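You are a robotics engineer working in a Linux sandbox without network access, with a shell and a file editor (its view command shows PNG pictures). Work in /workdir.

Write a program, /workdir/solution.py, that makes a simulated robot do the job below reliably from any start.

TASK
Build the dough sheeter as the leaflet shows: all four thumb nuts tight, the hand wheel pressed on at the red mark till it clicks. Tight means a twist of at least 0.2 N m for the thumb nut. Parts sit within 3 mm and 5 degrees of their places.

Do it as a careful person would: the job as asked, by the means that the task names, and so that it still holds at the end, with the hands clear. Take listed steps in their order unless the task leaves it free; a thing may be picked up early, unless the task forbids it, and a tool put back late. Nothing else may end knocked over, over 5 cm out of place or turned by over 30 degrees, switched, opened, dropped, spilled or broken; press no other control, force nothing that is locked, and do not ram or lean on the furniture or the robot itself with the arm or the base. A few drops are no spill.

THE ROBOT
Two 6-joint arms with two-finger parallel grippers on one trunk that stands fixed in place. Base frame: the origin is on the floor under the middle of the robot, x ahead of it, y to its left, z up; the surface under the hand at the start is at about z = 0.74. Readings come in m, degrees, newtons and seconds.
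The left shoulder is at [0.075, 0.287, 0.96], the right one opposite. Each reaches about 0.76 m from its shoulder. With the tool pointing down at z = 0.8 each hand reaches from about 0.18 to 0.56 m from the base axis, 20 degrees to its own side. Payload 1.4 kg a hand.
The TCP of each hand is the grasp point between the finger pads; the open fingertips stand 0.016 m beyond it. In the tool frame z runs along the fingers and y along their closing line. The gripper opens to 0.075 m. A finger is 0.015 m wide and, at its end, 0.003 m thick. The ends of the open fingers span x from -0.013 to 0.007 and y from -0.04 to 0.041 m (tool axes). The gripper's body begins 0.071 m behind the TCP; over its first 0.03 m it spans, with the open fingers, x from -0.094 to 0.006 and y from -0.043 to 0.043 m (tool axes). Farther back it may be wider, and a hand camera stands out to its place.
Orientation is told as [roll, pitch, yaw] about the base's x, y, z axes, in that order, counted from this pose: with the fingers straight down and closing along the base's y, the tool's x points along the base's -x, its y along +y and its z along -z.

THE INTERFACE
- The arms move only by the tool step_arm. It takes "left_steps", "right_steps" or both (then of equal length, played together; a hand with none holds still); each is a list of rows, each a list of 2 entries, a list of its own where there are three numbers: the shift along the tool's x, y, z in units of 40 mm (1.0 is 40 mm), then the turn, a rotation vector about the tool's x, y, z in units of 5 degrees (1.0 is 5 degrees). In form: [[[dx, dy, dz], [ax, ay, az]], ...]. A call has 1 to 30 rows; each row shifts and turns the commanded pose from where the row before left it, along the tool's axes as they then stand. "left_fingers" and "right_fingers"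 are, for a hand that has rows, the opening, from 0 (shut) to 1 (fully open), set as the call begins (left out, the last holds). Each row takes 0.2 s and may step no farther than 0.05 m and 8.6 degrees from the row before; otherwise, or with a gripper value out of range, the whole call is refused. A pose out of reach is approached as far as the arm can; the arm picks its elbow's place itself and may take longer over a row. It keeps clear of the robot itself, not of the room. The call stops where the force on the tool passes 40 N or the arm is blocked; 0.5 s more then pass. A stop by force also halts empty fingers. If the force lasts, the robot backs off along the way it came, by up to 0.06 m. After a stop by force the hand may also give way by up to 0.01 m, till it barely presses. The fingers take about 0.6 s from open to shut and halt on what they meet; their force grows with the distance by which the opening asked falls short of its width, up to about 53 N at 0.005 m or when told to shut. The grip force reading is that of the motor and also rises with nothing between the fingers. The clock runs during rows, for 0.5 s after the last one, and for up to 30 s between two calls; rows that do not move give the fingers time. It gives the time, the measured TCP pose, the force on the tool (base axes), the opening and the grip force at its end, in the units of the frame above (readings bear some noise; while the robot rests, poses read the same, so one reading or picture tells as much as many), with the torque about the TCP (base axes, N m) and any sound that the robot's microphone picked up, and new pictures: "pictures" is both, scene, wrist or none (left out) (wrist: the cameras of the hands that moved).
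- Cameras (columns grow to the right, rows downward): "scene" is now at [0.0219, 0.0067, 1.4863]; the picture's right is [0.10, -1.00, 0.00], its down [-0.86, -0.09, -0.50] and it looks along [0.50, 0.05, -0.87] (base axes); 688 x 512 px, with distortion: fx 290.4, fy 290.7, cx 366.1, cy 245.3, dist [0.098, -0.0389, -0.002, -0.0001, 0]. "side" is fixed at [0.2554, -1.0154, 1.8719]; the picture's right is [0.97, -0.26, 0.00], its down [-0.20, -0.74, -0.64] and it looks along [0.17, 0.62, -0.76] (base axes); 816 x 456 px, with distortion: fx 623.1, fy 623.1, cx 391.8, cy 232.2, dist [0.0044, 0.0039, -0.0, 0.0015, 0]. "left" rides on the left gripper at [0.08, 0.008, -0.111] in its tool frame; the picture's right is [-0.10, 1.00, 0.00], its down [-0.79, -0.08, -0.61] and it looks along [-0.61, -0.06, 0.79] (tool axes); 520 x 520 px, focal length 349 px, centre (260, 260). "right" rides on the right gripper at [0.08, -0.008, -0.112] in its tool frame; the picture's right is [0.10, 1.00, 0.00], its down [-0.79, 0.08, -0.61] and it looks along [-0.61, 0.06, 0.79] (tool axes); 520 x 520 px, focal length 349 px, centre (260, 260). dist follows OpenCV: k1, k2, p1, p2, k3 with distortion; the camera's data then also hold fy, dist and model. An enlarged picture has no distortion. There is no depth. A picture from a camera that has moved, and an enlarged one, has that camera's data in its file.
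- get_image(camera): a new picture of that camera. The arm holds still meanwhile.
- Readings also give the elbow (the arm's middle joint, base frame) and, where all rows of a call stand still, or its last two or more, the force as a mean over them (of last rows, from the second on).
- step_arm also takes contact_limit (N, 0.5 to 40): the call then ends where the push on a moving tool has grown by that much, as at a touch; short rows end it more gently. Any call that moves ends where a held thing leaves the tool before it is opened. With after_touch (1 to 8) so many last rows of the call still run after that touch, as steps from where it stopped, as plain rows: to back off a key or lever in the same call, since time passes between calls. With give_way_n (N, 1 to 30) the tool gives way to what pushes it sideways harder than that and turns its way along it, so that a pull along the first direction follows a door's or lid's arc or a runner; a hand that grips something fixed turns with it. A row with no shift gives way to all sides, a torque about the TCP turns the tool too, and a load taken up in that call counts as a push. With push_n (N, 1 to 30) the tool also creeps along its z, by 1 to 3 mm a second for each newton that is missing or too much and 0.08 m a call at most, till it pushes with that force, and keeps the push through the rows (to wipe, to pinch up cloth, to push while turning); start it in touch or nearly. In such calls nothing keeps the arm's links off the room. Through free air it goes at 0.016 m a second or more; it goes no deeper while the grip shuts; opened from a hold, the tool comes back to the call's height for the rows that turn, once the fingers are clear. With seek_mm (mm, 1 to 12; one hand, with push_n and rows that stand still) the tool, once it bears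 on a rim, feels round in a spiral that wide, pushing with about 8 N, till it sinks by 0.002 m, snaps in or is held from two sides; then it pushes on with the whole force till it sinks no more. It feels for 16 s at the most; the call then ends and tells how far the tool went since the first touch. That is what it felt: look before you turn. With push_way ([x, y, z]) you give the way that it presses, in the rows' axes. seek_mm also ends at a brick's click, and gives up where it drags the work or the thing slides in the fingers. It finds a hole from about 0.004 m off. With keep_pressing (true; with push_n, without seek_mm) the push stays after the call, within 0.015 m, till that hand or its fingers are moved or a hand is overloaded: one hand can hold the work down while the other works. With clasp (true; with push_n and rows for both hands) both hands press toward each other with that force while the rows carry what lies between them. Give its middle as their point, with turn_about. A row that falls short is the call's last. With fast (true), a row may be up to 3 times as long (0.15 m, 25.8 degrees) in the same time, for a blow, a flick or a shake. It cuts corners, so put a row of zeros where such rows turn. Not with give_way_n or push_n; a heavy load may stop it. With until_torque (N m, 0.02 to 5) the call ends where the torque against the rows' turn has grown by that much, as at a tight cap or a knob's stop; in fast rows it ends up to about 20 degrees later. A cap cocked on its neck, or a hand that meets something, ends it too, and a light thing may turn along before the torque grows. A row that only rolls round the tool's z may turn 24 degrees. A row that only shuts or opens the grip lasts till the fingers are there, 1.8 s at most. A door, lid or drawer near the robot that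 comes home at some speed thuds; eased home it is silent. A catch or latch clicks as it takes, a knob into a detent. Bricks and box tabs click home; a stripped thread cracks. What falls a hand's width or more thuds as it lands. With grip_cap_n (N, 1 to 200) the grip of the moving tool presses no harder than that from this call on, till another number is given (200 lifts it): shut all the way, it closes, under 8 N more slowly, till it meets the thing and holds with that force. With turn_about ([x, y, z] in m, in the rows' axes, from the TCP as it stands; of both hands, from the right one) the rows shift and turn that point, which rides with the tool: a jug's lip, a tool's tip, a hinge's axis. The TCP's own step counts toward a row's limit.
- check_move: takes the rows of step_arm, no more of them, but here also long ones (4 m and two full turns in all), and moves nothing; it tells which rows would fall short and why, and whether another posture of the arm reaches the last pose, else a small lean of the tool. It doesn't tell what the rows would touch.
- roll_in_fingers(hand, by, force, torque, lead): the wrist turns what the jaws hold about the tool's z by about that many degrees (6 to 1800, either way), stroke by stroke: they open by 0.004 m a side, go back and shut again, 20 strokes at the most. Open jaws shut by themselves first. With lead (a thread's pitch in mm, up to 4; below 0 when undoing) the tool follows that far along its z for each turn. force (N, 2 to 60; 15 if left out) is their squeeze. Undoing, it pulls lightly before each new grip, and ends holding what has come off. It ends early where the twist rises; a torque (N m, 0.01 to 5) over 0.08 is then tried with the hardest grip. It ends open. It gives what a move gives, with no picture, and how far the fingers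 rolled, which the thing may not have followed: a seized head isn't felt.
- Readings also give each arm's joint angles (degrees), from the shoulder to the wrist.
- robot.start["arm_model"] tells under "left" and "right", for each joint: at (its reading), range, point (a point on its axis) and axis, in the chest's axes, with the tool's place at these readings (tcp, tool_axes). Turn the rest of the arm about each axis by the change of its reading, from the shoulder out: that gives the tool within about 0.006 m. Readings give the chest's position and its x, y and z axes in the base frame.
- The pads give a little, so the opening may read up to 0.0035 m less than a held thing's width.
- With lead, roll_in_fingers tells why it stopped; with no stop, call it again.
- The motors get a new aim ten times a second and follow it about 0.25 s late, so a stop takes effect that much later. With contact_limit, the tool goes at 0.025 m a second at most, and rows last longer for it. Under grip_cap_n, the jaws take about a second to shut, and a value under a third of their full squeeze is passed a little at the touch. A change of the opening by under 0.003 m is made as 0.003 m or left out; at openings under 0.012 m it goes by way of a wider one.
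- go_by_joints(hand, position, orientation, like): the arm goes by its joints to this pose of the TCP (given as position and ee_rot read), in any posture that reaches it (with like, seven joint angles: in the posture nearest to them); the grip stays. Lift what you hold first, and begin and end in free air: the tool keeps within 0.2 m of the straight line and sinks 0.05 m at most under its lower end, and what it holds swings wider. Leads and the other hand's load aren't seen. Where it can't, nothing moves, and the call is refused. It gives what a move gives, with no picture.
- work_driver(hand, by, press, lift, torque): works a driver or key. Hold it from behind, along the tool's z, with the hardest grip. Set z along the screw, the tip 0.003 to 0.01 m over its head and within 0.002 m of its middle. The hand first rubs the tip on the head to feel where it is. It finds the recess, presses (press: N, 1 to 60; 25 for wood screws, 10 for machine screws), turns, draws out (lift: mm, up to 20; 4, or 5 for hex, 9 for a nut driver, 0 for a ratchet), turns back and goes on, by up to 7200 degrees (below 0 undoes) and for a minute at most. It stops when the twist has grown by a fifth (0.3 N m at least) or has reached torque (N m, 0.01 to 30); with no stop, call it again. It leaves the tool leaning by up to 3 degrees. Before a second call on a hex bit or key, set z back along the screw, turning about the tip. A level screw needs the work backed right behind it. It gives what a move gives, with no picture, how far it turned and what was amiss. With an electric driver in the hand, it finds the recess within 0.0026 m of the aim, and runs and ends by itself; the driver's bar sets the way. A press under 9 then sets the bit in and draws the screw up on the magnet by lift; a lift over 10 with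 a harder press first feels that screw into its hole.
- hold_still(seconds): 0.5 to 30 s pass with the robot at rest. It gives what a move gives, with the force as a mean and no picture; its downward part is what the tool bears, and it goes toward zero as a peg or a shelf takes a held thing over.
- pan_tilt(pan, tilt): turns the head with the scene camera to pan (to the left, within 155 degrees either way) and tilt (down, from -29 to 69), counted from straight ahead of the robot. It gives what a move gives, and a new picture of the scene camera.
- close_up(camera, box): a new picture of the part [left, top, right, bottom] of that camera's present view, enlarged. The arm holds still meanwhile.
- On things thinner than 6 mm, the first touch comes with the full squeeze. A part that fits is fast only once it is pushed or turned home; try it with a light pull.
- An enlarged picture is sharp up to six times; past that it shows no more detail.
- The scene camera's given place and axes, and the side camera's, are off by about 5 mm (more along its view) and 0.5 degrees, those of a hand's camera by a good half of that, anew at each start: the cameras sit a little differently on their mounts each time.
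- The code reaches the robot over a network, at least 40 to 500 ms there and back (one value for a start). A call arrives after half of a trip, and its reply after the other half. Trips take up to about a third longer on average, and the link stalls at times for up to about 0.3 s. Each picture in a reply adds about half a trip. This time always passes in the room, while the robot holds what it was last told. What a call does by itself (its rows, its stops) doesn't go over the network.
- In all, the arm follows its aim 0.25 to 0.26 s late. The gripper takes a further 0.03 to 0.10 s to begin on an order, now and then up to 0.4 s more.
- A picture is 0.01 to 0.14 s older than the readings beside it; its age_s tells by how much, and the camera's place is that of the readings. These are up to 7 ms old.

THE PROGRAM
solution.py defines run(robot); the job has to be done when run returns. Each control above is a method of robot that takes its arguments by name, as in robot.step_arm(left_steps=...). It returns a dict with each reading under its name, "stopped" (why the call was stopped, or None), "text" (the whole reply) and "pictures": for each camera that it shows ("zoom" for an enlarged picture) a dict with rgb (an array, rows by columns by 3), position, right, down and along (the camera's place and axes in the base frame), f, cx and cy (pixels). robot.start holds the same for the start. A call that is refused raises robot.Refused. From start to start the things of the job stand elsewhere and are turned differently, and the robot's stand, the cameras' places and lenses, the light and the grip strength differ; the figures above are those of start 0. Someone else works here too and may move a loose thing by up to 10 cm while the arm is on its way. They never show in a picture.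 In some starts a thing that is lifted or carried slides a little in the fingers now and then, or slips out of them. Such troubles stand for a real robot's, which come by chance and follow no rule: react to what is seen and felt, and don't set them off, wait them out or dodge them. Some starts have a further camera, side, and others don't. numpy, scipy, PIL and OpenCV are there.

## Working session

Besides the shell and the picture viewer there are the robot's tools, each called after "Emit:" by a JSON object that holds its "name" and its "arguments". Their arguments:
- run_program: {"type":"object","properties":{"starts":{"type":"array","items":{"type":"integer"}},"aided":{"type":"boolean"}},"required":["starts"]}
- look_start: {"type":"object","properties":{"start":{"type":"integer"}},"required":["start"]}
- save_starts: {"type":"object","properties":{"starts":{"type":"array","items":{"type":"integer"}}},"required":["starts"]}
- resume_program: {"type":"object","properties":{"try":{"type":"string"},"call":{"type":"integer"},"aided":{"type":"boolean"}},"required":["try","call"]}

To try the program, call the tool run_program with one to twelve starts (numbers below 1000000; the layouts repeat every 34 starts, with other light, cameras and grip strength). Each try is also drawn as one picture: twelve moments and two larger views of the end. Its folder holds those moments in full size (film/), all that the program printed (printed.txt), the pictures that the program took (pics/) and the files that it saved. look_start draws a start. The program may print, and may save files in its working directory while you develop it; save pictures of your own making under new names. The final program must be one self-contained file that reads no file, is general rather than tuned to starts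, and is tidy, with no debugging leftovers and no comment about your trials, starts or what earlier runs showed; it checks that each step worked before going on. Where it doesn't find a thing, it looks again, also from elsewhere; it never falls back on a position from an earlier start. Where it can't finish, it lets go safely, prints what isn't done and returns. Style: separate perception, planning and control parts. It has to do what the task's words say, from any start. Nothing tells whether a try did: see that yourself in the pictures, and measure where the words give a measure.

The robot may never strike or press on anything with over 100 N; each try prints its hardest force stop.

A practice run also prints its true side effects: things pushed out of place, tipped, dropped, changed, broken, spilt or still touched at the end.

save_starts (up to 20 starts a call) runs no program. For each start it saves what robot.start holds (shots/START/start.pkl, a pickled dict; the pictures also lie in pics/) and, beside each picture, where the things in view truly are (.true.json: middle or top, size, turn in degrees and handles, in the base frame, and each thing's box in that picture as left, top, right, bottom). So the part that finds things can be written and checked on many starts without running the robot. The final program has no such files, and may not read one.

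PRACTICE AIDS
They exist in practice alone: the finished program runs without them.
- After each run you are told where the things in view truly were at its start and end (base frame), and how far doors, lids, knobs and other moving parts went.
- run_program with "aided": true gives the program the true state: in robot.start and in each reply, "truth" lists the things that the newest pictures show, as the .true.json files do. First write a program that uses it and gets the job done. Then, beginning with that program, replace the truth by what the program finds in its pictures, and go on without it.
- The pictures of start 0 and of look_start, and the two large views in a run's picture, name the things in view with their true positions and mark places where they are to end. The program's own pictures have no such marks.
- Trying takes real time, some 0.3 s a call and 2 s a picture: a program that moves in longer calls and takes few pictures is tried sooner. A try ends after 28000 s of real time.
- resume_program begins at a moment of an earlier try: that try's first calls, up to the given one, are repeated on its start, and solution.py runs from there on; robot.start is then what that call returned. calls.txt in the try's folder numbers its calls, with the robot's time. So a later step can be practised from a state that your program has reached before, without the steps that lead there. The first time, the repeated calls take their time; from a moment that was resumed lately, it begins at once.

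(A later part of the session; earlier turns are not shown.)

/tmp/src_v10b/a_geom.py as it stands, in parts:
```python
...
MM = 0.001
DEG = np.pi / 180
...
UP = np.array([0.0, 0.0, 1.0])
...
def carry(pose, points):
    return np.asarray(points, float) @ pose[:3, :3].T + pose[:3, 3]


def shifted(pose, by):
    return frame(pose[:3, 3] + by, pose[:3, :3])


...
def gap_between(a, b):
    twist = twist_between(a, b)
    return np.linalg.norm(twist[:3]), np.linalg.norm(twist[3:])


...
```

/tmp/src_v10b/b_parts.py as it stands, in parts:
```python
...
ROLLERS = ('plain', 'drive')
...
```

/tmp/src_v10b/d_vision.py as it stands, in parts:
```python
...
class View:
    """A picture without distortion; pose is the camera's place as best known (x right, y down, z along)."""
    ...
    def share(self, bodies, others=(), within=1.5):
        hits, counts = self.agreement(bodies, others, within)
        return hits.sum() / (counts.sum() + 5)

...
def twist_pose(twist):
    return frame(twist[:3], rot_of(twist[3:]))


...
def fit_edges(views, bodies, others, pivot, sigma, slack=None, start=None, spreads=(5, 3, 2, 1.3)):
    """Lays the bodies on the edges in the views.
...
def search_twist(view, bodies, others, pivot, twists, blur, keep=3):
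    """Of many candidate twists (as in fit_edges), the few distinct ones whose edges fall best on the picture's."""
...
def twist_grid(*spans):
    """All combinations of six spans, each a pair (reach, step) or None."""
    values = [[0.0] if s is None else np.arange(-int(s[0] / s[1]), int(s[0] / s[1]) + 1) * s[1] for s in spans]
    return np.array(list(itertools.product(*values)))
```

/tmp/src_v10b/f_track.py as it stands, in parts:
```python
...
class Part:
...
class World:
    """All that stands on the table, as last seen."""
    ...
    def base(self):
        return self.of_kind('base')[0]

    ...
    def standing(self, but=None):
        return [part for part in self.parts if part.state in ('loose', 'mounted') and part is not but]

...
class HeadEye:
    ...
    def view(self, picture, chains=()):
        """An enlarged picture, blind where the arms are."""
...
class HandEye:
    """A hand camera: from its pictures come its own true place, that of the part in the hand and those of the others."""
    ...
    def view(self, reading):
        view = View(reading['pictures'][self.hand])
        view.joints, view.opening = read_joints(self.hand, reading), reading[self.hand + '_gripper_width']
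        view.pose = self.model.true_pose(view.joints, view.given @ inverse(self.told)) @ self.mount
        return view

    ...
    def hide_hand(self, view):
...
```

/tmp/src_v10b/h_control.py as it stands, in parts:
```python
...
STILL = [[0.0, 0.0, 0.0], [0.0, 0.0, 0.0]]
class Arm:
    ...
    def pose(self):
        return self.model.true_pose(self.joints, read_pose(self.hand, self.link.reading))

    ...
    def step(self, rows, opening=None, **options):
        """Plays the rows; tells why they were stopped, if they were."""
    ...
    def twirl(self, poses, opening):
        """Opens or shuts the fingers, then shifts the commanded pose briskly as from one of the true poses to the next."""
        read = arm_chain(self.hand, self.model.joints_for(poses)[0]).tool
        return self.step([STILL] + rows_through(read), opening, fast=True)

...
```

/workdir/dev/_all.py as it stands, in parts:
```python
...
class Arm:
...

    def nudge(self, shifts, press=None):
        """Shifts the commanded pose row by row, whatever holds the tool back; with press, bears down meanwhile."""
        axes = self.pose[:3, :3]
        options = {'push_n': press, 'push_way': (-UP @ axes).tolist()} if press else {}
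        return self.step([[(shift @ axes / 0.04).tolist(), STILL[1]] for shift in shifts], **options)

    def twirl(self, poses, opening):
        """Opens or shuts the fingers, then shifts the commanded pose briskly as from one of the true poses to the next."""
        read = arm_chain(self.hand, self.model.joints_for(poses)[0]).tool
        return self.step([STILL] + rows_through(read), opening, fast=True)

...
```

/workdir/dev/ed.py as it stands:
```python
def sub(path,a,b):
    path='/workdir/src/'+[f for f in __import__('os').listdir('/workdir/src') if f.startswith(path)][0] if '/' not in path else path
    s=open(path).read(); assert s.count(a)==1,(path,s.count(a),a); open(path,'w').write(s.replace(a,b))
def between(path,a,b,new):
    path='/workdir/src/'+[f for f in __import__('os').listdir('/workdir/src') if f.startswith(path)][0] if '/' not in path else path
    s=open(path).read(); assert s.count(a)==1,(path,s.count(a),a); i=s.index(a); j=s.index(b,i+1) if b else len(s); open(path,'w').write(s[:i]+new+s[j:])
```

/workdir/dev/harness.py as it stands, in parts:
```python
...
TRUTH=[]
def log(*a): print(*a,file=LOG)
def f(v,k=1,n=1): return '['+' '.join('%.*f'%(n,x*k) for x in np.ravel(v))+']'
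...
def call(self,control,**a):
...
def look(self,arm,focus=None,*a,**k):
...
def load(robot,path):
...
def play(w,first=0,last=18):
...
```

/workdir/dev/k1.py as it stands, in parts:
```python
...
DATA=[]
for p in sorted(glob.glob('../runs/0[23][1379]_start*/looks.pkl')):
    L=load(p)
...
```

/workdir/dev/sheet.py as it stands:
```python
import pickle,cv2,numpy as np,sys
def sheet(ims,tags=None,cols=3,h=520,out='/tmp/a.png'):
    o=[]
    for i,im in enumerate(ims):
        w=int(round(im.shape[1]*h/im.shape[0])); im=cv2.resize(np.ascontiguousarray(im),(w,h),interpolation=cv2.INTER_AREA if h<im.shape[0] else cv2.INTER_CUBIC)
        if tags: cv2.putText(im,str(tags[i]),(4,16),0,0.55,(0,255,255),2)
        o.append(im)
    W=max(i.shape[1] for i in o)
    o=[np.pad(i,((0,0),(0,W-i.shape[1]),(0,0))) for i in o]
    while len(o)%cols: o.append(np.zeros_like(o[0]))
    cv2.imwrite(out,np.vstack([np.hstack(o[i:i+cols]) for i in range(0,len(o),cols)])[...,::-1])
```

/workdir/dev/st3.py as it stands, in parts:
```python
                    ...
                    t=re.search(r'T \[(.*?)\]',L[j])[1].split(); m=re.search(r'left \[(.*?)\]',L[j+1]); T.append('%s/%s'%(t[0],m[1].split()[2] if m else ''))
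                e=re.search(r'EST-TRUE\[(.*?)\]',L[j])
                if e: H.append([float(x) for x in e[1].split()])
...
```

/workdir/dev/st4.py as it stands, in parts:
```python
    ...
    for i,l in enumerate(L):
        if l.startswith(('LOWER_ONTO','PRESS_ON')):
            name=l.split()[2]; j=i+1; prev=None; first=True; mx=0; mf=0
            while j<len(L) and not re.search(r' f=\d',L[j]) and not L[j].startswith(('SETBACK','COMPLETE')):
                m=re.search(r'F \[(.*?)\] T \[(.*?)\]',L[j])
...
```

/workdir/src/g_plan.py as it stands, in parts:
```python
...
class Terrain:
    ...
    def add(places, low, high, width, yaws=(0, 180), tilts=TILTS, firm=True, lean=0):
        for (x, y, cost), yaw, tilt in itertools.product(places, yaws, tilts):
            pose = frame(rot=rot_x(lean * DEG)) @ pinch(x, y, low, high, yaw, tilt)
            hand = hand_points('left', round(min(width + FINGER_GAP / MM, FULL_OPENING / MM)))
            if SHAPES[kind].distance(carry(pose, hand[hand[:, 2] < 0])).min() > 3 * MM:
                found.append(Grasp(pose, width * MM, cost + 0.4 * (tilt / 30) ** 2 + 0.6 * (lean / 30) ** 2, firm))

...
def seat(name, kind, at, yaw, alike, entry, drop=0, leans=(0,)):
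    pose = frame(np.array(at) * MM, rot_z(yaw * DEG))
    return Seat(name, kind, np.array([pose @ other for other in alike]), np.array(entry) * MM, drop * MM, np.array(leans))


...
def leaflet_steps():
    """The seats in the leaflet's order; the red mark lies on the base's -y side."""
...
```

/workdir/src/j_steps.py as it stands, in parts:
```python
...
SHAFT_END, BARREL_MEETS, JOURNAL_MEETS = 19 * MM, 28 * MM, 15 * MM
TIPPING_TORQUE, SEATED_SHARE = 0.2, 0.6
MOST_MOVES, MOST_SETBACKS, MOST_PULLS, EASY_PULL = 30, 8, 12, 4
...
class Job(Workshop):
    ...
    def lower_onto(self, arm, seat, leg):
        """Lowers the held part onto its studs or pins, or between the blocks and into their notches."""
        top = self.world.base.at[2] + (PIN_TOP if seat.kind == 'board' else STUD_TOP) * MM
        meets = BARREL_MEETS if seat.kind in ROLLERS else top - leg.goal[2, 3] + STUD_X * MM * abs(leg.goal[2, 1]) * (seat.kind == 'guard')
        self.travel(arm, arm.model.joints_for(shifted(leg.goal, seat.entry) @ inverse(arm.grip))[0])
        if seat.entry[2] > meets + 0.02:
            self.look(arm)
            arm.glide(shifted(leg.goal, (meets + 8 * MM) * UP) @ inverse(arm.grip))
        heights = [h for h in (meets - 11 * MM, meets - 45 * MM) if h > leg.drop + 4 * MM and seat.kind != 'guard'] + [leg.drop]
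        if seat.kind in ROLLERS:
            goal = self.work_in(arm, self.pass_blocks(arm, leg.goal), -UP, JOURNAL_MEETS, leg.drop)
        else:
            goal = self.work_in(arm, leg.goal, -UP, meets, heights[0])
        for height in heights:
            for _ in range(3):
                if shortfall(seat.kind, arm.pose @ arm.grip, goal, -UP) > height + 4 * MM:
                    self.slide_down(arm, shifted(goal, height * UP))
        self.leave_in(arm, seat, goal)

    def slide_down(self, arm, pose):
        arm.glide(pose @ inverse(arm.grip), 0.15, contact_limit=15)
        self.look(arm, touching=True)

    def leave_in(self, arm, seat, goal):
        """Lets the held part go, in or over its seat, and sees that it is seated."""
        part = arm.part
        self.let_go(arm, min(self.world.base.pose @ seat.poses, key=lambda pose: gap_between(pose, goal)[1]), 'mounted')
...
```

```bash
cd /workdir; sed -n 150,201p runs/041_start35/log.txt | cut -c1-200;  cat dev/mk.sh; cat dev/build_dev.py
```

```text
     head [0.5 -0.3 0.3][-0.1 -0.1 0.0] free [0.4 -0.3 0.3] along -0.0 share 0.68 hand B0.91 c0.5
  look34 l ok2 tool[-0.6 -1.1 -1.2][-0.2 0.2 0.1] grip0.77[-0.0 -0.1 -0.6][0.0 -0.3 0.1] EST-TRUE[5.7 -2.4 0.4] ray[0.21 -0.60 -0.77] tilt89 B0.91 low: 
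  #108 226s(2) l n8 [445.9 112.2 827.8] [22.4 -2.3 -90.7] F [-0 -1 -3] T [0.01 0.00 0.01] w39.5 g51   
     glide [7.5 1.4 -71.5][0.8 -2.2 0.2] left [-0.6 -0.7 0.1][0.1 -0.4 -0.0]
PASS_BLOCKS left 
     head [0.0 -0.5 -0.1][-0.1 -0.0 -0.1] free [2.4 -0.6 1.4] along 0.0 share 0.53 hand B0.87 c0.5
  look35 l ok2 tool[-0.1 -1.8 -0.4][-0.2 0.1 -0.4] grip0.76[-0.1 0.1 0.1][-0.0 -0.5 -0.0] EST-TRUE[5.9 -2.1 0.4] ray[0.23 -0.59 -0.77] tilt90 B0.89 low: 
  #111 228s(1) l n1 [445.9 112.8 823.6] [23.2 -1.5 -90.3] F [-1 1 -4] T [-0.02 -0.02 -0.03] w39.5 g51   
     glide [-0.6 1.0 -3.4][0.7 -0.5 0.5] left [-0.8 0.3 0.7][-0.1 0.3 0.2]
  #112 229s(1) l n1 [446.3 113.5 824.2] [23.2 -1.6 -90.0] F [2 -0 -4] T [0.02 0.00 0.00] w39.5 g51   
     glide [-0.8 0.3 0.7][-0.1 0.3 0.2] left [-1.2 -0.4 0.1][-0.0 0.3 -0.1]
  #113 230s(1) l n1 [444.4 113.2 824.0] [22.6 -1.8 -90.1] F [0 0 -5] T [-0.01 0.00 0.00] w39.5 g51   
     glide [-1.2 -0.4 0.1][-0.0 0.3 -0.1] left [0.8 -0.2 0.2][0.2 -0.3 -0.1]
     head [-0.0 0.0 0.0][0.0 0.0 0.0] free [2.0 -0.3 1.1] along 0.1 share 0.67 hand B0.87 c0.5
  look36 l ok1 tool[0.1 0.9 -0.2][0.1 -0.0 0.1] grip0.73[-0.3 0.1 -0.2][-0.0 -0.1 -0.1] EST-TRUE[5.7 -3.1 0.8] ray[0.24 -0.58 -0.78] tilt90 B0.87 low: 
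  #116 232s(1) l n1 [444.3 112.3 824.3] [22.8 -1.5 -90.2] F [-0 2 -4] T [-0.01 0.03 -0.03] w39.5 g51   
     glide [0.7 -0.8 0.2][0.2 -0.3 -0.2] left [0.7 -0.0 -0.1][-0.2 -0.1 -0.1]
  #117 232s(1) l n1 [445.3 111.6 824.6] [22.9 -1.6 -90.2] F [-1 0 -4] T [-0.03 -0.01 -0.01] w39.5 g50   
     glide [0.7 -0.0 -0.1][-0.2 -0.1 -0.1] left [-0.3 0.7 -0.4][-0.1 0.0 -0.1]
  #118 233s(1) l n1 [445.2 113.8 823.5] [22.8 -1.6 -90.5] F [2 -1 -5] T [-0.02 -0.06 0.02] w39.5 g50   
     glide [-0.3 0.7 -0.4][-0.1 0.0 -0.1] left [-0.2 -1.5 0.7][-0.0 -0.1 0.2]
     head [-0.0 0.0 0.0][0.0 0.0 0.0] free [2.1 -0.1 1.1] along 0.2 share 0.75 hand B0.85 c0.5
  look37 l ok1 tool[-0.5 -0.5 -0.4][0.0 0.1 -0.1] grip0.75[-0.1 -0.0 0.1][0.0 0.1 0.0] EST-TRUE[7.1 -2.1 0.8] ray[0.24 -0.58 -0.78] tilt90 B0.88 low: 
  #121 235s(1) l n1 [445.3 111.7 824.0] [23.0 -1.8 -90.4] F [-0 -0 -5] T [0.03 -0.02 0.00] w39.5 g51   
     glide [0.3 -0.8 1.2][-0.1 -0.2 0.3] left [0.2 1.2 0.7][0.0 0.0 0.2]
  #122 236s(1) l n1 [445.1 113.0 824.7] [23.0 -1.8 -90.3] F [1 -0 -4] T [0.04 0.01 0.02] w39.5 g51   
     glide [0.2 1.2 0.7][0.0 0.0 0.2] left [0.4 -0.1 -0.0][0.0 0.0 0.1]
     head [-0.0 0.0 0.0][0.0 0.0 0.0] free [-0.1 0.1 0.0] along -0.1 share 0.42 hand B0.87 c0.5
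  look38 l ok1 tool[-0.1 -0.1 0.1][-0.0 0.0 -0.0] grip0.71[0.1 0.0 -0.1][-0.0 -0.0 -0.0] EST-TRUE[6.0 -2.9 1.2] ray[0.24 -0.58 -0.78] tilt90 B0.88 low: 
  #125 238s(2) l n5 [446.3 112.3 811.6] [23.1 -1.9 -90.3] F [-1 1 -3] T [-0.03 0.02 -0.02] w39.5 g51 contact_limit=15  
     glide [0.5 -0.0 -15.2][0.1 0.0 0.1] left [-0.8 0.5 -2.2][0.2 0.1 0.1]
     head [-0.1 -0.1 -0.1][0.0 0.0 -0.1] free [-0.1 -0.1 -0.1] along -0.0 share 0.63 hand B0.86 c0.5
  look39 l ok2 tool[0.0 -0.4 0.2][-0.0 -0.0 -0.1] grip0.81[0.0 0.0 -0.1][0.0 -0.1 -0.0] EST-TRUE[6.2 -2.9 0.5] ray[0.25 -0.59 -0.77] tilt90 B0.89 low: 
     head [-0.1 -0.0 -0.1][0.0 0.0 -0.0] free [-0.2 -0.0 -0.1] along -0.0 share 0.64 hand B0.88 c0.5
  look40 l ok2 tool[-0.1 0.0 -0.1][0.0 0.0 0.0] grip0.82[-0.0 0.0 -0.0][-0.0 0.0 -0.0] EST-TRUE[6.1 -2.9 0.5] ray[0.25 -0.59 -0.77] tilt90 B0.89 low: 
  #130 241s(1) l n1 [446.2 113.0 810.7] [22.9 -1.8 -90.1] F [-1 -0 -4] T [0.03 0.04 0.03] w39.5 g52   
     glide [-0.7 0.9 -0.4][0.3 0.1 0.1] left [-0.6 0.2 0.3][0.2 -0.1 -0.1]
  #131 242s(1) l n1 [446.2 112.9 810.7] [22.9 -1.8 -90.1] F [-0 1 -4] T [0.02 0.00 -0.03] w39.5 g51   
     glide [-0.6 0.2 0.3][0.2 -0.1 -0.1] left [-0.6 0.3 0.3][0.2 -0.0 -0.1]
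  #132 243s(1) l n1 [445.1 112.0 810.9] [22.9 -1.5 -90.4] F [0 -1 -4] T [-0.03 0.03 -0.03] w39.5 g51   
     glide [-0.6 0.3 0.3][0.2 -0.0 -0.1] left [0.4 1.1 0.1][-0.1 -0.0 0.2]
     head [-0.1 0.1 -0.1][0.0 0.0 -0.0] free [-0.1 0.0 -0.1] along -0.0 share 0.57 hand B0.86 c0.6
  look41 l ok2 tool[0.4 0.8 -0.3][0.0 -0.0 0.1] grip0.77[-0.0 0.0 0.0][-0.0 -0.1 -0.0] EST-TRUE[5.4 -3.2 0.6] ray[0.24 -0.58 -0.78] tilt90 B0.90 low: 
  #135 246s(3) l n6 [445.5 112.9 793.1] [23.1 -1.6 -90.2] F [-0 1 -2] T [-0.21 0.04 -0.04] w39.5 g52 contact_limit=15  
     glide [0.0 0.3 -18.6][-0.0 -0.0 0.1] left [-0.4 -0.8 -1.0][0.1 0.2 -0.1]
     head [-0.1 -0.0 -0.1][0.0 0.0 -0.1] free [0.3 0.0 0.3] along -0.1 share 0.66 hand B0.85 c0.5
  look42 l ok2 tool[-0.2 -0.9 0.6][-0.1 0.0 -0.2] grip0.84[0.0 -0.0 -0.0][0.0 0.1 -0.0] EST-TRUE[5.6 -2.1 0.6] ray[0.25 -0.58 -0.78] tilt90 B0.89 low: 
  #138 248s(2) l n1 [448.8 114.8 795.0] [24.0 -1.1 -89.9] F [-1 1 1] T [-0.04 0.00 0.06] w48.6 g1 f=48.0  
  #139 250s(3) l n7 [449.4 114.3 845.3] [24.4 -1.1 -89.9] F [1 -1 -1] T [0.01 0.02 0.01] w48.6 g0   
     glide [0.0 0.0 50.0][0.0 0.0 0.0] left [-0.6 0.8 -0.1][-0.0 0.4 0.0]
  look43 l ok1 tool[0.3 0.9 -0.3][0.1 -0.1 0.2] focus0.80[1.1 0.4 -0.3][0.9 0.0 0.2] EST-TRUE[5.6 -2.6 -0.3] ray[0.19 -0.45 -0.88] tilt90 B0.79 low: 
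CHECKPOINT 3 call 140
#!/bin/bash
# mk.sh RUN CK END : resume script
R=$(ls -d /workdir/runs/$1* | head -1)
cat > /workdir/solution.py <<F
import sys
sys.path.insert(0,'/workdir/dev')
from harness import *
def run(robot):
    play(load(robot,'$R/ck_$2.pkl'),$2,$3)
F
echo $(basename $R) $(grep "CHECKPOINT $2 " $R/log.txt | head -1)
# one file: sources + logging harness
import glob,re
src=''.join(open(f).read() for f in sorted(glob.glob('/workdir/src/*.py')))
core=open('/workdir/dev/core.py').read()
core=core[core.index('np.set_printoptions'):core.index('def truth(s)')]
h=open('/workdir/dev/harness.py').read().replace('from core import *\n','').replace('import core, traceback','import traceback')
main=open('/workdir/dev/main_dev.py').read(); main=main[main.index('def run'):]
open('/workdir/solution.py','w').write("import os\nos.environ['OMP_NUM_THREADS']=os.environ['OPENBLAS_NUM_THREADS']='1'\nimport pickle,time\n"+src+'\n'+core+'\n'+h+'\n'+main)
```

```bash
cd /workdir/dev; cat > e42.py <<'E'
from ed import *
between('h_','''    def nudge(self''','''    def twirl(self''','''    def nudge(self, shifts, press=None, way=-UP):
        """Shifts the commanded pose row by row, whatever holds the tool back; with press, pushes along way meanwhile."""
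        axes = self.pose[:3, :3]
        options = {'push_n': press, 'push_way': (way @ axes).tolist()} if press else {}
        return self.step([[(shift @ axes / 0.04).tolist(), STILL[1]] for shift in shifts], **options)

''')
sub('j_','''        self.leave_in(arm, seat, goal)

    def slide_down''','''        if seat.kind in ROLLERS:
            self.centre(arm, goal[:3, 0])
        self.leave_in(arm, seat, goal)

    def centre(self, arm, axis):
        """Feels for both blocks with the held roller and leaves it midway, where nothing can catch on its ends."""
        ends = []
        for way in (axis, -axis):
            arm.nudge(np.zeros((10, 3)), FEELING_FORCE, way)
            ends.append(arm.pose[:3, 3] @ axis)
        for _ in range(6):
            miss = np.mean(ends) - arm.pose[:3, 3] @ axis
            if abs(miss) < 0.4 * MM:
                break
            arm.nudge([miss * axis])

    def slide_down''')
sub('j_',"TIPPING_TORQUE, SEATED_SHARE = 0.2, 0.6","TIPPING_TORQUE, FEELING_FORCE, SEATED_SHARE = 0.2, 5, 0.6")
E
python3 e42.py; cd ..; cat > solution.py <<'F'
import sys
sys.path.insert(0,'/workdir/dev')
from harness import *
def run(robot):
    import glob
    s=os.getcwd().split('start')[-1].split('/')[0]
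    w=load(robot,'/workdir/runs/041_start%s/ck_2.pkl'%s)
    nd=Arm.nudge
    def nudge(self,*a,**k):
        r=nd(self,*a,**k); p=self.pose; w.look(self,touching=True) if os.path.exists('/tmp/peek') else w.link.call('get_image',camera='left')
        log('   NUDGE',f(p[:3,3],1e3),[t['centre'] for t in TRUTH if 'plain' in t['name'] or 'base' in t['name']]); return r
    Arm.nudge=nudge
    play(w,2,3)
F
grep "CHECKPOINT 2 " runs/041_start{35,44,40,51}/log.txt
```

```text
runs/041_start35/log.txt:CHECKPOINT 2 call 95
runs/041_start44/log.txt:CHECKPOINT 2 call 73
runs/041_start40/log.txt:CHECKPOINT 2 call 85
runs/041_start51/log.txt:CHECKPOINT 2 call 106
```

Emit:
{"name": "resume_program", "arguments": {"try": "041_start35", "call": 95, "aided": true}}

```text
start 35: the program ran to its end; ended at 267 s after 57 calls; force stops 0; side effects: none; picture: runs/042_start35/film.png
truly, at the start (base frame, m): sheeter base middle [0.45, 0.12, 0.804], turned -90.0 degrees; bearing block middle [0.31, -0.035, 0.758], turned -28.0 degrees; bearing block middle [0.428, -0.349, 0.758], turned 9.0 degrees; bearing block middle [0.348, -0.217, 0.758], turned 101.0 degrees; bearing block middle [0.484, -0.049, 0.758], turned -85.0 degrees; gap spacer middle [0.479, -0.108, 0.744], turned -71.0 degrees; clamp bar middle [0.464, -0.194, 0.748], turned -64.0 degrees; dough board middle [0.604, 0.2, 0.749], turned -98.0 degrees; gap spacer middle [0.526, -0.323, 0.744], turned -53.0 degrees; clamp bar middle [0.354, -0.342, 0.748], turned 61.0 degrees; dough board middle [0.602, -0.063, 0.749], turned -86.0 degrees; plain roller middle [0.475, 0.441, 0.766], turned -88.0 degrees; drive roller middle [0.492, 0.364, 0.766], turned -88.0 degrees; roller guard middle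 [0.498, 0.59, 0.754], turned 156.0 degrees; thumb nut middle [0.327, 0.288, 0.747], turned -71.0 degrees; thumb nut middle [0.32, 0.095, 0.747], turned 163.0 degrees
truly, at the end (base frame, m): sheeter base middle [0.45, 0.12, 0.804], turned -90.0 degrees; bearing block middle [0.45, 0.226, 0.77], turned 90.0 degrees; bearing block middle [0.428, -0.349, 0.758], turned 9.0 degrees; bearing block middle [0.45, 0.015, 0.77], turned 90.0 degrees; bearing block middle [0.484, -0.049, 0.758], turned -85.0 degrees; gap spacer middle [0.479, -0.108, 0.744], turned -71.0 degrees; clamp bar middle [0.464, -0.194, 0.748], turned -64.0 degrees; dough board middle [0.604, 0.2, 0.749], turned -98.0 degrees; gap spacer middle [0.526, -0.323, 0.744], turned -53.0 degrees; clamp bar middle [0.354, -0.342, 0.748], turned 61.0 degrees; dough board middle [0.602, -0.063, 0.749], turned -86.0 degrees; plain roller middle [0.451, 0.121, 0.78], turned -180.0 degrees; drive roller middle [0.492, 0.364, 0.766], turned -88.0 degrees; roller guard middle [0.498, 0.59, 0.754], turned 156.0 degrees; thumb nut middle [0.327, 0.288, 0.747], turned -71.0 degrees; thumb nut middle [0.32, 0.095, 0.747], turned 163.0 degrees
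ALL DONE
calls 152 real 83 s
```

```bash
cd /workdir; tail -32 runs/042_start35/log.txt | cut -c1-220; tail -12 runs/042_start35/texts.txt | cut -c1-400
```

```text
     glide [-0.5 -0.0 -15.2][0.0 0.2 -0.0] left [-0.0 -0.2 -1.6][0.0 0.2 -0.0]
     head [-0.2 -0.1 -0.1][-0.0 0.0 -0.0] free [-0.2 -0.1 -0.0] along -0.1 share 0.57 hand B0.86 c0.8
  look39 l ok2 tool[-0.0 -0.5 0.0][-0.1 0.0 -0.0] grip0.79[-0.0 0.0 -0.1][0.0 -0.0 -0.0] EST-TRUE[5.4 -2.3 -0.2] ray[0.25 -0.58 -0.77] tilt90 B0.89 low: 
     head [-0.2 -0.1 -0.1][-0.0 0.0 -0.0] free [-0.2 -0.1 -0.0] along -0.1 share 0.62 hand B0.86 c0.8
  look40 l ok2 tool[-0.1 -0.0 0.0][0.0 0.0 -0.0] grip0.81[-0.0 0.0 -0.0][-0.0 -0.1 -0.0] EST-TRUE[5.3 -2.3 0.9] ray[0.25 -0.58 -0.77] tilt90 B0.89 low: 
  #130 242s(2) l n6 [445.7 110.9 792.2] [23.2 -1.7 -90.4] F [-1 1 -1] T [-0.17 0.04 0.01] w39.5 g50 contact_limit=15  
     glide [0.1 0.4 -18.8][0.2 0.2 0.0] left [-0.8 0.4 -0.4][-0.0 0.1 0.1]
     head [-0.1 -0.1 -0.1][0.0 0.0 -0.0] free [-0.1 -0.1 -0.1] along -0.0 share 0.74 hand B0.86 c0.8
  look41 l ok2 tool[-0.0 -0.3 0.5][-0.0 -0.0 -0.1] grip0.84[-0.0 -0.0 -0.0][0.0 -0.3 -0.1] EST-TRUE[6.2 -2.6 1.0] ray[0.25 -0.58 -0.78] tilt90 B0.86 low: 
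  #133 246s(3) l n10 [445.0 103.9 793.2] [23.1 0.0 -89.9] F [0 4 -1] T [-0.24 -0.02 -0.08] w39.5 g51 push_n=5  
   NUDGE [453.7 114.5 788.3] [[0.45, 0.12, 0.804], [0.451, 0.118, 0.781]]
  #135 249s(4) l n10 [447.2 113.5 792.5] [23.6 -1.9 -90.1] F [-1 -3 1] T [0.13 0.02 0.16] w39.5 g50 push_n=5  
   NUDGE [455.5 123.7 787.1] [[0.45, 0.12, 0.804], [0.451, 0.123, 0.78]]
  #137 250s(1) l n1 [446.1 111.4 792.4] [23.3 -1.7 -90.3] F [-2 2 -3] T [-0.06 -0.02 -0.02] w39.5 g51   
   NUDGE [454.4 121.7 787.1] [[0.45, 0.12, 0.804], [0.451, 0.123, 0.78]]
  #139 251s(1) l n1 [445.9 110.3 791.9] [23.0 -1.3 -90.2] F [-4 3 0] T [-0.28 0.02 -0.06] w39.5 g51   
   NUDGE [454.3 120.7 786.7] [[0.45, 0.12, 0.804], [0.451, 0.122, 0.78]]
  #141 252s(1) l n1 [445.5 108.1 792.1] [23.0 -1.3 -90.4] F [-3 2 -1] T [-0.16 0.00 -0.06] w39.5 g51   
   NUDGE [454.0 118.6 786.9] [[0.45, 0.12, 0.804], [0.451, 0.121, 0.78]]
  #143 253s(1) l n1 [445.7 108.4 792.3] [23.1 -1.3 -90.4] F [-1 1 0] T [-0.07 0.03 0.05] w39.5 g51   
   NUDGE [454.2 118.9 787.1] [[0.45, 0.12, 0.804], [0.451, 0.121, 0.78]]
   MOVED plain roller [451 123 780] -> [451 120 780] yaw 180.0 180.0 tilt 90
  #145 254s(1) l n1 [449.1 107.5 794.4] [24.0 -1.3 -90.2] F [0 0 2] T [-0.03 0.02 0.04] w48.6 g0 f=48.0  
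  #146 256s(2) l n7 [449.7 107.8 843.3] [24.3 -1.4 -90.4] F [1 0 -1] T [-0.02 0.02 0.04] w48.6 g0   
     glide [0.0 0.0 50.0][0.0 0.0 0.0] left [-0.5 0.1 1.3][0.1 0.3 0.2]
  look42 l ok1 tool[0.2 0.1 -0.3][0.1 -0.0 0.0] focus0.76[1.0 0.2 -0.0][0.3 0.0 0.1] EST-TRUE[5.4 -0.7 -0.0] ray[0.18 -0.43 -0.88] tilt90 B0.85 low: 
CHECKPOINT 3 call 147
WITHDRAW
  #148 259s(1) l n7 [450.3 108.4 893.7] [24.3 -1.3 -90.4] F [0 -0 -1] T [-0.03 0.02 0.02] w48.6 g0   
     glide [0.0 0.0 50.0][0.0 0.0 0.0] left [-0.5 -0.2 -0.3][-0.1 -0.0 0.0]
  #149 265s(3) l n30 [75.0 501.9 1001.0] [0.1 -1.2 84.8] F [0 1 -0] T [0.06 0.02 -0.04] w48.6 g0   
  #150 266s(1) l n1 [71.2 500.2 1002.1] [-0.4 -0.9 86.6] F [-0 -0 -0] T [-0.01 -0.02 0.01] w48.6 g0   
right_position: [0.0717, -0.5004, 1.0]
right_ee_rot: [0.1, -0.8, -87.1]
right_wrist_force: [0.0, -0.5, -0.4]
right_torque: [0.0, 0.03, -0.02]
right_gripper_width: 0.0327
right_grasp_force: 0.0
right_joint angles: [-86.8, -6.6, 0.0, 106.1, 79.6, 89.9, 0.2]
right_elbow: [0.0591, -0.29, 1.222]
left joints allow a turn about the tool's z of: [120.0, -130.0]
chest position: [0.0, 0.0, 0.9599]
chest axes: [[1.0, 0.0, 0.0], [0.0, 1.0, 0.0], [0.0, 0.0, 1.0]]
head pan, tilt: [7.9, 56.1]
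```

```bash
cd /workdir/dev; export OMP_NUM_THREADS=1 PYTHONPATH=.:$PYTHONPATH; cat > hang_data.py <<'E'
from core import *
import re,glob,pickle,json,os
steps=leaflet_steps(); out=[]
for f in sorted(glob.glob('/workdir/runs/039_*/log.txt')+glob.glob('/workdir/runs/04[01]_*/log.txt')):
    d=os.path.dirname(f); L=open(f).read().split('\n'); tag=d.split('/')[-1].replace('_start','.')
    looks={}
    with open(d+'/looks.pkl','rb') as fh:
        while True:
            try: r=pickle.load(fh); looks[r[-1]]=r
            except EOFError: break
    step=None
    for i,l in enumerate(L):
        if l.startswith('CHECKPOINT'): step=int(l.split()[1])
        if l.startswith(('LOWER_ONTO','EASE')):
            j=i+1
            if l.startswith('EASE'):
                while j<len(L) and 'f=0.0' not in L[j] and not L[j].startswith(('SETBACK','COMPLETE')): j+=1
                j+=1
            while j<len(L) and not re.search(r' f=\d',L[j]) and not L[j].startswith(('SETBACK','COMPLETE')): j+=1
            while j<len(L) and not L[j].startswith(('  look','SETBACK','COMPLETE')): j+=1
            if j>=len(L) or not L[j].startswith('  look') or steps[step].kind in ROLLERS: continue
            m=re.search(r'last(-?\d\.\d\d)',L[j]); e=re.search(r'EST-TRUE\[(.*?)\]',L[j]); n=int(L[j].split()[0][4:])
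            k=j
            while not L[k].startswith('  #'): k-=1
            call=int(L[k].split()[0][1:])+1; w=float(re.search(r' w(\d+\.\d)',L[k])[1])
            if not(m and e and n in looks): continue
            hand=looks[n][0]; name=f'{d}/pics/{call:03d}_{hand}'
            if not os.path.exists(name+'.png'): print('no pic',name); continue
            out.append(dict(tag=tag,look=n,step=step,share=float(m[1]),z=-float(e[1].split()[2]),pic=name,pose=looks[n][3],mount=looks[n][6],opening=w*1e-3,ck=f'{d}/ck_{step}.pkl',hand=hand))
pickle.dump(out,open('/tmp/hang.pkl','wb')); print(len(out),sum(o['z']>1.6 for o in out))
E
python3 hang_data.py | tail -5; grep -n "def unit" -A3 ../src/a_geom.py; ls ../runs/041_start35/pics | wc -l;  ls ../runs/041_start35/pics | tail -5
```

```text
no pic /workdir/runs/041_start51/pics/799_left
no pic /workdir/runs/041_start51/pics/903_left
no pic /workdir/runs/041_start51/pics/994_left
no pic /workdir/runs/041_start51/pics/1104_left
52 0
118:def unit(v):
119-    return v / np.maximum(np.linalg.norm(v, axis=-1, keepdims=True), 1e-12)
120-
121-
696
992_left.png
996_left.json
996_left.png
998_left.json
998_left.png
```

```bash
cd /workdir/runs/041_start35; ls pics/*.png | sed 's/.*\///; s/.png//' | sort -n | tr '\n' ' ' | cut -c1-2500; echo; sed -n '385,400p' calls.txt | cut -c1-150; du -sh pics; df -h /workdir | tail -1
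```

```text
000_left 000_right 000_scene 000_side 004_scene 005_zoom 006_zoom 007_zoom 008_zoom 009_zoom 010_zoom 011_zoom 012_zoom 015_left 017_left 020_left 024_left 026_left 032_zoom 033_zoom 034_zoom 035_zoom 036_zoom 037_zoom 038_zoom 039_zoom 043_left 046_left 048_left 055_left 059_left 061_left 062_left 063_left 065_left 068_left 070_left 073_left 078_right 080_right 083_right 085_right 088_right 093_right 096_right 100_right 102_right 104_right 106_right 109_right 112_right 116_left 118_left 122_left 125_left 126_zoom 128_left 129_zoom 133_left 134_zoom 138_left 139_zoom 143_left 144_zoom 146_left 147_zoom 148_left 149_zoom 153_left 154_zoom 156_left 157_zoom 161_left 163_left 165_left 171_left 173_left 175_left 181_left 183_left 188_left 190_left 191_zoom 195_left 196_zoom 200_left 201_zoom 203_left 204_zoom 219_left 220_zoom 224_left 225_zoom 227_left 228_zoom 234_left 235_zoom 238_left 243_right 245_right 249_right 252_right 254_right 262_left 264_left 269_left 271_left 272_zoom 276_left 277_zoom 282_left 283_zoom 285_left 286_zoom 290_left 291_zoom 301_left 302_zoom 306_left 310_right 312_right 317_right 319_right 321_right 328_left 330_left 334_left 336_left 338_left 340_left 341_left 344_left 346_left 348_left 352_left 355_zoom 356_zoom 357_zoom 358_zoom 359_zoom 360_zoom 361_zoom 362_zoom 364_left 367_left 369_left 375_left 377_left 380_left 383_right 385_right 390_right 392_right 396_right 398_right 400_right 402_right 404_right 407_right 412_left 414_left 420_left 422_left 426_left 428_left 430_left 433_left 436_left 439_zoom 440_zoom 441_zoom 442_zoom 443_zoom 444_zoom 445_zoom 446_zoom 448_left 451_left 453_left 457_left 459_left 462_left 465_right 467_right 472_right 474_right 476_right 477_right 482_right 484_right 486_right 488_right 491_right 494_left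 496_left 500_left 504_left 505_zoom 507_left 508_zoom 512_left 513_zoom 517_left 518_zoom 522_left 523_zoom 526_left 527_zoom 528_left 529_zoom 531_left 532_zoom 536_left 537_zoom 538_left 539_zoom 541_left 542_zoom 544_left 545_zoom 547_left 548_zoom 551_left 556_right 558_right 562_right 564_right 566_right 575_left 577_left 583_left 585_left 588_left 590_left 592_left 595_left 598_zoom 599_zoom 600_zoom 601_zoom 602_zoom 603_zoom 604_zoom 605_zoom 609_left 611_left 613_left 617_left 619_left 622_left 625_right 627_right 631_right 633_right 638_right 641_right 643_right 645_right 648_right 651_left 653_left 658_left 661_left 662_zoom 665_left 666_zoom 670_left 671_zoom 674_left 675_zoom 677_left 

385 631.0 s get_image
386 632.1 s step_arm
387 633.0 s step_arm
388 633.8 s step_arm
389 634.0 s get_image
390 635.8 s step_arm
391 635.9 s get_image
392 638.6 s step_arm
393 638.8 s get_image
394 641.1 s step_arm
395 641.3 s get_image
396 642.5 s step_arm
397 644.6 s step_arm
398 644.7 s get_image
399 647.1 s step_arm
400 651.3 s step_arm
144M	pics
/dev/vda        252G   16G   66G  20% /
```

```bash
cd /workdir/dev; export OMP_NUM_THREADS=1 PYTHONPATH=.:$PYTHONPATH; python3 - <<'E'
s=open('hang_data.py').read()
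s=s.replace("    step=None\n","    step=None; P=sorted((p[:-4] for p in glob.glob(d+'/pics/*_left.png')+glob.glob(d+'/pics/*_right.png')),key=lambda p:int(os.path.basename(p).split('_')[0]))[2:]\n")
s=s.replace("name=f'{d}/pics/{call:03d}_{hand}'","name=P[n-1]; assert name.endswith(hand)")
open('hang_data.py','w').write(s)
E
python3 hang_data.py | tail -5
cat > hang_test.py <<'E'
from core import *
import pickle,json,sys,time
D=pickle.load(open('/tmp/hang.pkl','rb')); steps=leaflet_steps()
def setup(o):
    d=json.load(open(o['pic']+'.json')); d['rgb']=cv2.imread(o['pic']+'.png')[...,::-1].copy()
    v=View(d,o['pose']); v.opening=o['opening']
    e=HandEye.__new__(HandEye); e.mount=o['mount']; e.hide_hand(v)
    st=pickle.load(open(o['ck'],'rb')); w=World(st['outline'])
    for k,p,s in st['parts']: w.add(k,p).state=s
    seat=steps[o['step']]
    part=Part(seat.kind,w.base.pose@seat.poses[0])
    return v,w,seat,part
def hang(view,part,others):
    twists=twist_grid(None,None,(6*MM,1.5*MM),(8*DEG,2*DEG),(4*DEG,2*DEG),None)
    raised=shifted(part.pose,8*MM*UP)
    res=[]
    for pose in [part.pose]+[raised@twist_pose(t) for t in search_twist(view,[(part.shape,raised)],others,raised,twists,2,4)]:
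        pose=fit_edges([view],[(part.shape,pose)],others,pose,(0.5*MM,0.5*MM,MM,1.5*DEG,DEG,0.4*DEG),spreads=(3,2,1.3)).motion@pose
        res.append((view.share([(part.shape,pose)],others),(carry(pose,part.shape.middle)-carry(part.pose,part.shape.middle))[2]*1e3,gap_between(pose,part.pose)[1]/DEG))
    return res
if __name__=='__main__':
    R=[]; k=int(sys.argv[1])
    for o in D[k::2]:
        v,w,seat,part=setup(o); t=time.time()
        if seat.kind=='nut': continue
        res=hang(v,part,[p.body for p in w.standing() if p.state=='mounted' or p.kind=='base'])
        R.append((o,seat.kind,res,time.time()-t))
    pickle.dump(R,open('/tmp/hang_r%d.pkl'%k,'wb'))
E
time (python3 hang_test.py 0 & python3 hang_test.py 1; wait)
cat > hang_show.py <<'E'
import pickle,numpy as np
R=sum((pickle.load(open('/tmp/hang_r%d.pkl'%k,'rb')) for k in (0,1)),[])
rows=[]
for o,kind,res,t in R:
    lo=max([r for r in res if r[1]<2.2],default=(0,0,0)); hi=max([r for r in res if r[1]>=2.2],default=(0,0,0))
    rows.append((hi[0]-lo[0],o,kind,lo,hi))
print('time',np.mean([r[3] for r in R]),len(R))
for title,sel in (('hanging',[r for r in rows if r[1]['z']>1.6]),('seated',sorted([r for r in rows if r[1]['z']<=1.6],key=lambda r:-r[0])[:12])):
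    print(title)
    for d,o,kind,lo,hi in sorted(sel,key=lambda r:r[0]): print('  %.2f %s look%d %s z%.0f share%.2f lo %.2f %.1f %.1f hi %.2f %.1f %.1f'%(d,o['tag'],o['look'],kind,o['z'],o['share'],*lo,*hi))
E
python3 hang_show.py
```

```text
380 42
time 0.2627044365323823 290
hanging
  -0.21 041.51 look213 guard z2 share0.80 lo 0.90 1.5 1.0 hi 0.68 3.4 4.5
  -0.10 039.15 look170 guard z11 share0.31 lo 0.58 1.5 5.8 hi 0.48 12.7 2.8
  -0.07 041.37 look242 guard z2 share0.73 lo 0.91 1.6 1.0 hi 0.84 3.0 1.9
  -0.02 041.37 look161 block z4 share0.61 lo 0.85 1.9 0.9 hi 0.83 3.2 1.0
  0.00 041.51 look154 block z4 share0.57 lo 0.84 1.8 1.5 hi 0.85 2.7 1.4
  0.01 041.35 look116 block z4 share0.49 lo 0.73 1.5 1.1 hi 0.74 3.5 0.9
  0.05 041.35 look122 block z4 share0.60 lo 0.75 1.0 1.3 hi 0.80 3.9 0.9
  0.07 041.51 look202 clamp z4 share0.47 lo 0.75 1.9 0.5 hi 0.82 3.1 1.5
  0.11 039.15 look164 guard z11 share0.33 lo 0.55 0.5 1.9 hi 0.65 13.9 3.9
  0.11 040.17 look84 board z4 share0.49 lo 0.59 -0.7 1.6 hi 0.70 3.7 4.2
  0.17 039.15 look158 guard z11 share0.40 lo 0.49 0.7 1.2 hi 0.66 12.5 4.4
  0.22 041.37 look212 clamp z4 share0.49 lo 0.62 1.7 3.6 hi 0.83 2.3 1.1
  0.24 041.51 look57 board z4 share0.59 lo 0.63 1.2 0.7 hi 0.87 4.5 4.2
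  0.27 041.34 look66 board z4 share0.60 lo 0.58 0.1 1.3 hi 0.85 3.9 4.2
  0.29 041.37 look118 spacer z11 share0.40 lo 0.59 1.6 4.3 hi 0.88 11.1 4.4
  0.30 041.51 look113 spacer z11 share0.38 lo 0.58 0.9 0.9 hi 0.88 9.9 3.9
  0.31 040.0 look159 clamp z11 share0.39 lo 0.46 0.2 0.2 hi 0.77 11.0 7.8
  0.32 041.37 look130 spacer z11 share0.53 lo 0.59 0.7 0.9 hi 0.91 10.0 4.3
  0.33 041.37 look124 spacer z11 share0.53 lo 0.57 0.7 0.7 hi 0.90 10.8 4.4
  0.35 040.3 look162 block z12 share0.36 lo 0.36 0.0 0.3 hi 0.71 10.6 4.0
  0.36 040.3 look150 block z12 share0.41 lo 0.37 0.4 0.2 hi 0.73 12.7 2.1
  0.38 041.51 look107 spacer z11 share0.44 lo 0.53 0.1 0.7 hi 0.91 9.9 2.4
  0.41 040.3 look138 block z12 share0.36 lo 0.37 1.9 4.1 hi 0.77 11.4 0.8
  0.41 041.44 look74 spacer z11 share0.27 lo 0.48 -0.0 0.8 hi 0.89 10.1 4.3
  0.41 040.3 look99 spacer z11 share0.51 lo 0.48 0.3 0.8 hi 0.90 9.8 4.1
  0.42 040.0 look100 spacer z11 share0.43 lo 0.44 -0.3 0.6 hi 0.86 9.6 2.9
  0.42 041.35 look91 spacer z11 share0.49 lo 0.43 0.4 0.4 hi 0.85 10.1 4.4
  0.43 040.3 look126 block z12 share0.34 lo 0.31 0.1 0.3 hi 0.74 9.1 2.1
  0.44 040.0 look171 clamp z11 share0.24 lo 0.32 -0.1 0.8 hi 0.77 11.0 6.6
  0.45 041.37 look222 clamp z11 share0.29 lo 0.41 1.4 8.9 hi 0.86 10.0 4.6
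  0.46 040.0 look147 clamp z11 share0.33 lo 0.39 -0.1 0.6 hi 0.85 10.9 4.9
  0.46 040.3 look156 block z12 share0.32 lo 0.32 0.7 0.3 hi 0.78 11.2 1.1
  0.46 040.3 look144 block z12 share0.32 lo 0.32 0.4 0.4 hi 0.78 11.5 0.9
  0.46 039.6 look125 clamp z13 share0.28 lo 0.35 0.1 0.5 hi 0.81 12.3 5.0
  0.47 040.0 look165 clamp z11 share0.38 lo 0.37 0.0 0.6 hi 0.83 10.0 4.7
  0.47 040.3 look132 block z12 share0.41 lo 0.35 0.2 0.6 hi 0.82 11.3 0.9
  0.48 041.35 look163 clamp z11 share0.37 lo 0.40 0.4 0.2 hi 0.88 9.6 4.8
  0.50 041.44 look142 clamp z11 share0.33 lo 0.40 0.4 0.5 hi 0.89 10.0 4.7
  0.50 040.0 look153 clamp z11 share0.44 lo 0.40 -0.2 0.7 hi 0.89 10.7 6.6
  0.51 040.0 look141 clamp z11 share0.17 lo 0.29 0.1 0.4 hi 0.80 9.9 6.0
  0.51 040.0 look177 clamp z11 share0.29 lo 0.32 -0.1 0.3 hi 0.83 11.0 4.5
  0.52 041.51 look186 clamp z11 share0.38 lo 0.36 0.6 0.4 hi 0.88 11.2 4.8
seated
  -0.08 040.14 look12 block z-0 share0.88 lo 0.86 0.3 0.3 hi 0.78 3.1 1.8
  -0.08 041.48 look52 board z-0 share0.92 lo 0.92 -0.2 0.3 hi 0.84 2.5 3.8
  -0.07 039.8 look81 spacer z-0 share0.92 lo 0.91 0.1 0.4 hi 0.84 3.4 4.6
  -0.07 041.48 look93 spacer z-0 share0.89 lo 0.85 1.8 2.3 hi 0.78 4.2 4.1
  -0.06 040.0 look89 spacer z-0 share0.92 lo 0.91 0.5 0.3 hi 0.85 3.1 4.5
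  -0.04 041.39 look123 block z-0 share0.74 lo 0.75 0.1 0.3 hi 0.71 2.5 1.8
  -0.03 041.37 look32 block z-0 share0.90 lo 0.85 0.4 0.6 hi 0.81 2.3 1.6
  -0.01 041.44 look80 spacer z-0 share0.93 lo 0.90 0.1 0.7 hi 0.88 3.3 4.9
  -0.01 041.37 look136 spacer z-0 share0.80 lo 0.81 -0.4 0.4 hi 0.80 2.3 4.4
  0.00 039.11 look71 spacer z-0 share0.92 lo 0.88 -0.1 0.4 hi 0.88 2.3 3.9
  0.01 040.17 look93 spacer z-0 share0.90 lo 0.86 -0.2 0.5 hi 0.87 2.2 4.2
  0.05 039.19 look12 block z-0 share0.84 lo 0.82 0.6 0.2 hi 0.87 2.2 3.1
real	0m46.016s
user	1m16.475s
sys	0m6.016s
```

```bash
cd /workdir/dev; python3 - <<'E'
import pickle
D=pickle.load(open('/tmp/hang.pkl','rb'))
print([(o['share'],o['step'],o['tag']) for o in sorted([o for o in D if o['z']<=1.6],key=lambda o:o['share'])[:14]])
E
cd ..; sed -n 895,907p runs/041_start51/log.txt | cut -c1-150;  sed -n 306,316p runs/041_start51/log.txt | cut -c1-150; sed -n 1191,1203p runs/041_start51/log.txt | cut -c1-150; grep -h -A1 "found1" runs/04*/log.txt | grep -o "EST-TRUE\[[^]]*\]" | awk '{print $3}' | tr -d ']' | sort -n | tr '\n' ' '
```

```text
[(0.66, 10, '040.12'), (0.67, 8, '041.39'), (0.68, 1, '041.44'), (0.69, 0, '040.0'), (0.69, 0, '041.34'), (0.69, 8, '041.40'), (0.69, 1, '041.48'), (0.7, 16, '041.37'), (0.72, 7, '039.8'), (0.73, 1, '040.14'), (0.73, 8, '040.7'), (0.74, 1, '039.11'), (0.74, 12, '039.8'), (0.74, 11, '040.12')]
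HUNT block[525 13 796]  upper bearing block at the red mark
  HUNT7 block views1 4s found0
     *38 [0.71] [521 12 820] up [-0.04 -0.00 1.00]  EST-TRUE[11.4 -1.3 1.6] tilt2
      33 [0.69] [525 12 815] up [-0.04 0.00 1.00]  EST-TRUE[14.7 -1.3 -3.3] tilt2
      12 [0.61] [516 11 825] up [-0.80 0.02 -0.60]  EST-TRUE[6.2 -1.8 7.4] tilt2
  #575 915s(14) l n29 [496.9 72.5 889.6] [-2.6 -40.7 -78.0] F [-1 0 0] T [0.04 -0.02 -0.06] w74.6 g0 f=75.0  
  look155 l ok1 tool[0.2 0.7 -0.1][0.1 0.1 0.2] EST-TRUE[15.3 -0.5 -4.0] ray[0.14 -0.86 -0.49] tilt2 last-1.00 B0.73 low: bas0.36 spa0.41
  HUNT7 block views2 6s found1
     *113 [0.66 0.81] [525 12 817] up [-0.00 0.01 1.00]  EST-TRUE[15.0 -1.1 -0.6] tilt2
      9 [0.41 0.58] [519 102 812] up [-0.02 -1.00 -0.09]  EST-TRUE[9.5 88.9 -6.3] tilt2
      -17 [0.34 0.45] [520 75 799] up [0.11 -0.99 -0.01]  EST-TRUE[9.7 62.0 -19.0] tilt2
WORLD missing {} [('lea', 'l', '[803 101 736]'), ('bas', 'l', '[521 117 740]'), ('gua', 'l', '[500 561 740]'), ('dri', 'l', '[493 315 766]'), ('whe', 
CHECKPOINT 9 call 576
HUNT board[577 120 792]  far dough board
  HUNT1 board views1 10s found0
     *157 [0.83] [578 119 805] up [0.06 0.04 1.00]  EST-TRUE[13.4 -0.5 0.3] tilt4
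      82 [0.68] [603 120 773] up [-0.06 0.02 1.00]  EST-TRUE[38.4 0.9 -32.2] tilt4
      78 [0.70] [595 128 774] up [-0.05 0.00 -1.00]  EST-TRUE[30.2 8.7 -31.2] tilt4
  #207 345s(9) l n29 [548.2 207.6 910.8] [-2.3 -40.8 -78.0] F [-2 -0 -1] T [0.03 -0.05 0.00] w74.8 g0 f=75.0  
  look58 l ok1 tool[-0.2 -0.2 -0.6][0.1 0.1 -0.0] EST-TRUE[12.0 0.7 -4.0] ray[0.12 -0.83 -0.55] tilt4 last-1.00 B0.66 low: 
  HUNT1 board views2 15s found1
     *262 [0.82 0.92] [579 119 805] up [-0.06 -0.03 1.00]  EST-TRUE[13.5 -0.4 0.3] tilt4
      106 [0.64 0.70] [578 127 796] up [-0.06 0.04 -1.00]  EST-TRUE[13.2 7.7 -9.3] tilt4
      103 [0.56 0.64] [579 112 803] up [-0.02 -0.05 1.00]  EST-TRUE[14.4 -7.4 -1.6] tilt4
HUNT clamp[525 13 832]  clamp bar at the red mark
  HUNT11 clamp views1 6s found0
     *62 [0.82] [524 12 845] up [0.01 0.01 1.00]  EST-TRUE[13.1 -0.7 0.9] tilt1
      60 [0.81] [521 12 849] up [0.01 0.00 1.00]  EST-TRUE[10.3 -0.7 4.5] tilt1
      32 [0.64] [522 12 855] up [-0.20 -0.00 0.98]  EST-TRUE[11.3 -0.6 10.8] tilt1
  #758 1128s(15) r n29 [491.1 -47.1 915.3] [3.3 -41.9 76.4] F [-2 -2 -0] T [-0.04 0.02 0.02] w74.6 g0 f=75.0  
  look203 r ok1 tool[0.2 0.1 -0.1][-0.1 -0.1 0.1] EST-TRUE[14.3 -0.5 -4.0] ray[0.14 0.86 -0.48] tilt1 last-1.00 B0.74 low: dri0.50 blo0.42
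  HUNT11 clamp views2 7s found1
     *151 [0.83 0.84] [525 12 843] up [0.02 0.03 1.00]  EST-TRUE[14.4 -0.7 -0.6] tilt1
      35 [0.74 nan] [434 142 749] up [-0.01 0.89 0.46]  EST-TRUE[-69.1 -81.6 -90.9] tilt0
      23 [0.77 nan] [434 168 749] up [0.05 -0.85 0.52]  EST-TRUE[-69.0 -56.5 -91.3] tilt0
WORLD missing {} [('lea', 'l', '[803 101 736]'), ('bas', 'l', '[521 117 740]'), ('gua', 'l', '[500 561 740]'), ('whe', 'l', '[640 -194 740]'), ('nut',
CHECKPOINT 12 call 759
-3.6 -1.1 -1.0 -0.9 -0.8 -0.7 -0.6 -0.6 -0.6 -0.6 -0.6 -0.6 -0.5 -0.5 -0.5 -0.5 -0.5 -0.4 -0.4 -0.4 -0.4 -0.4 -0.4 -0.4 -0.4 -0.4 -0.4 -0.4 -0.4 -0.4 -0.4 -0.4 -0.4 -0.4 -0.3 -0.3 -0.3 -0.3 -0.3 -0.3 -0.2 -0.2 -0.2 -0.1 -0.1 0.0 0.1 0.1 0.1 0.1 0.1 0.2 0.2 0.3 0.8 1.3 
```

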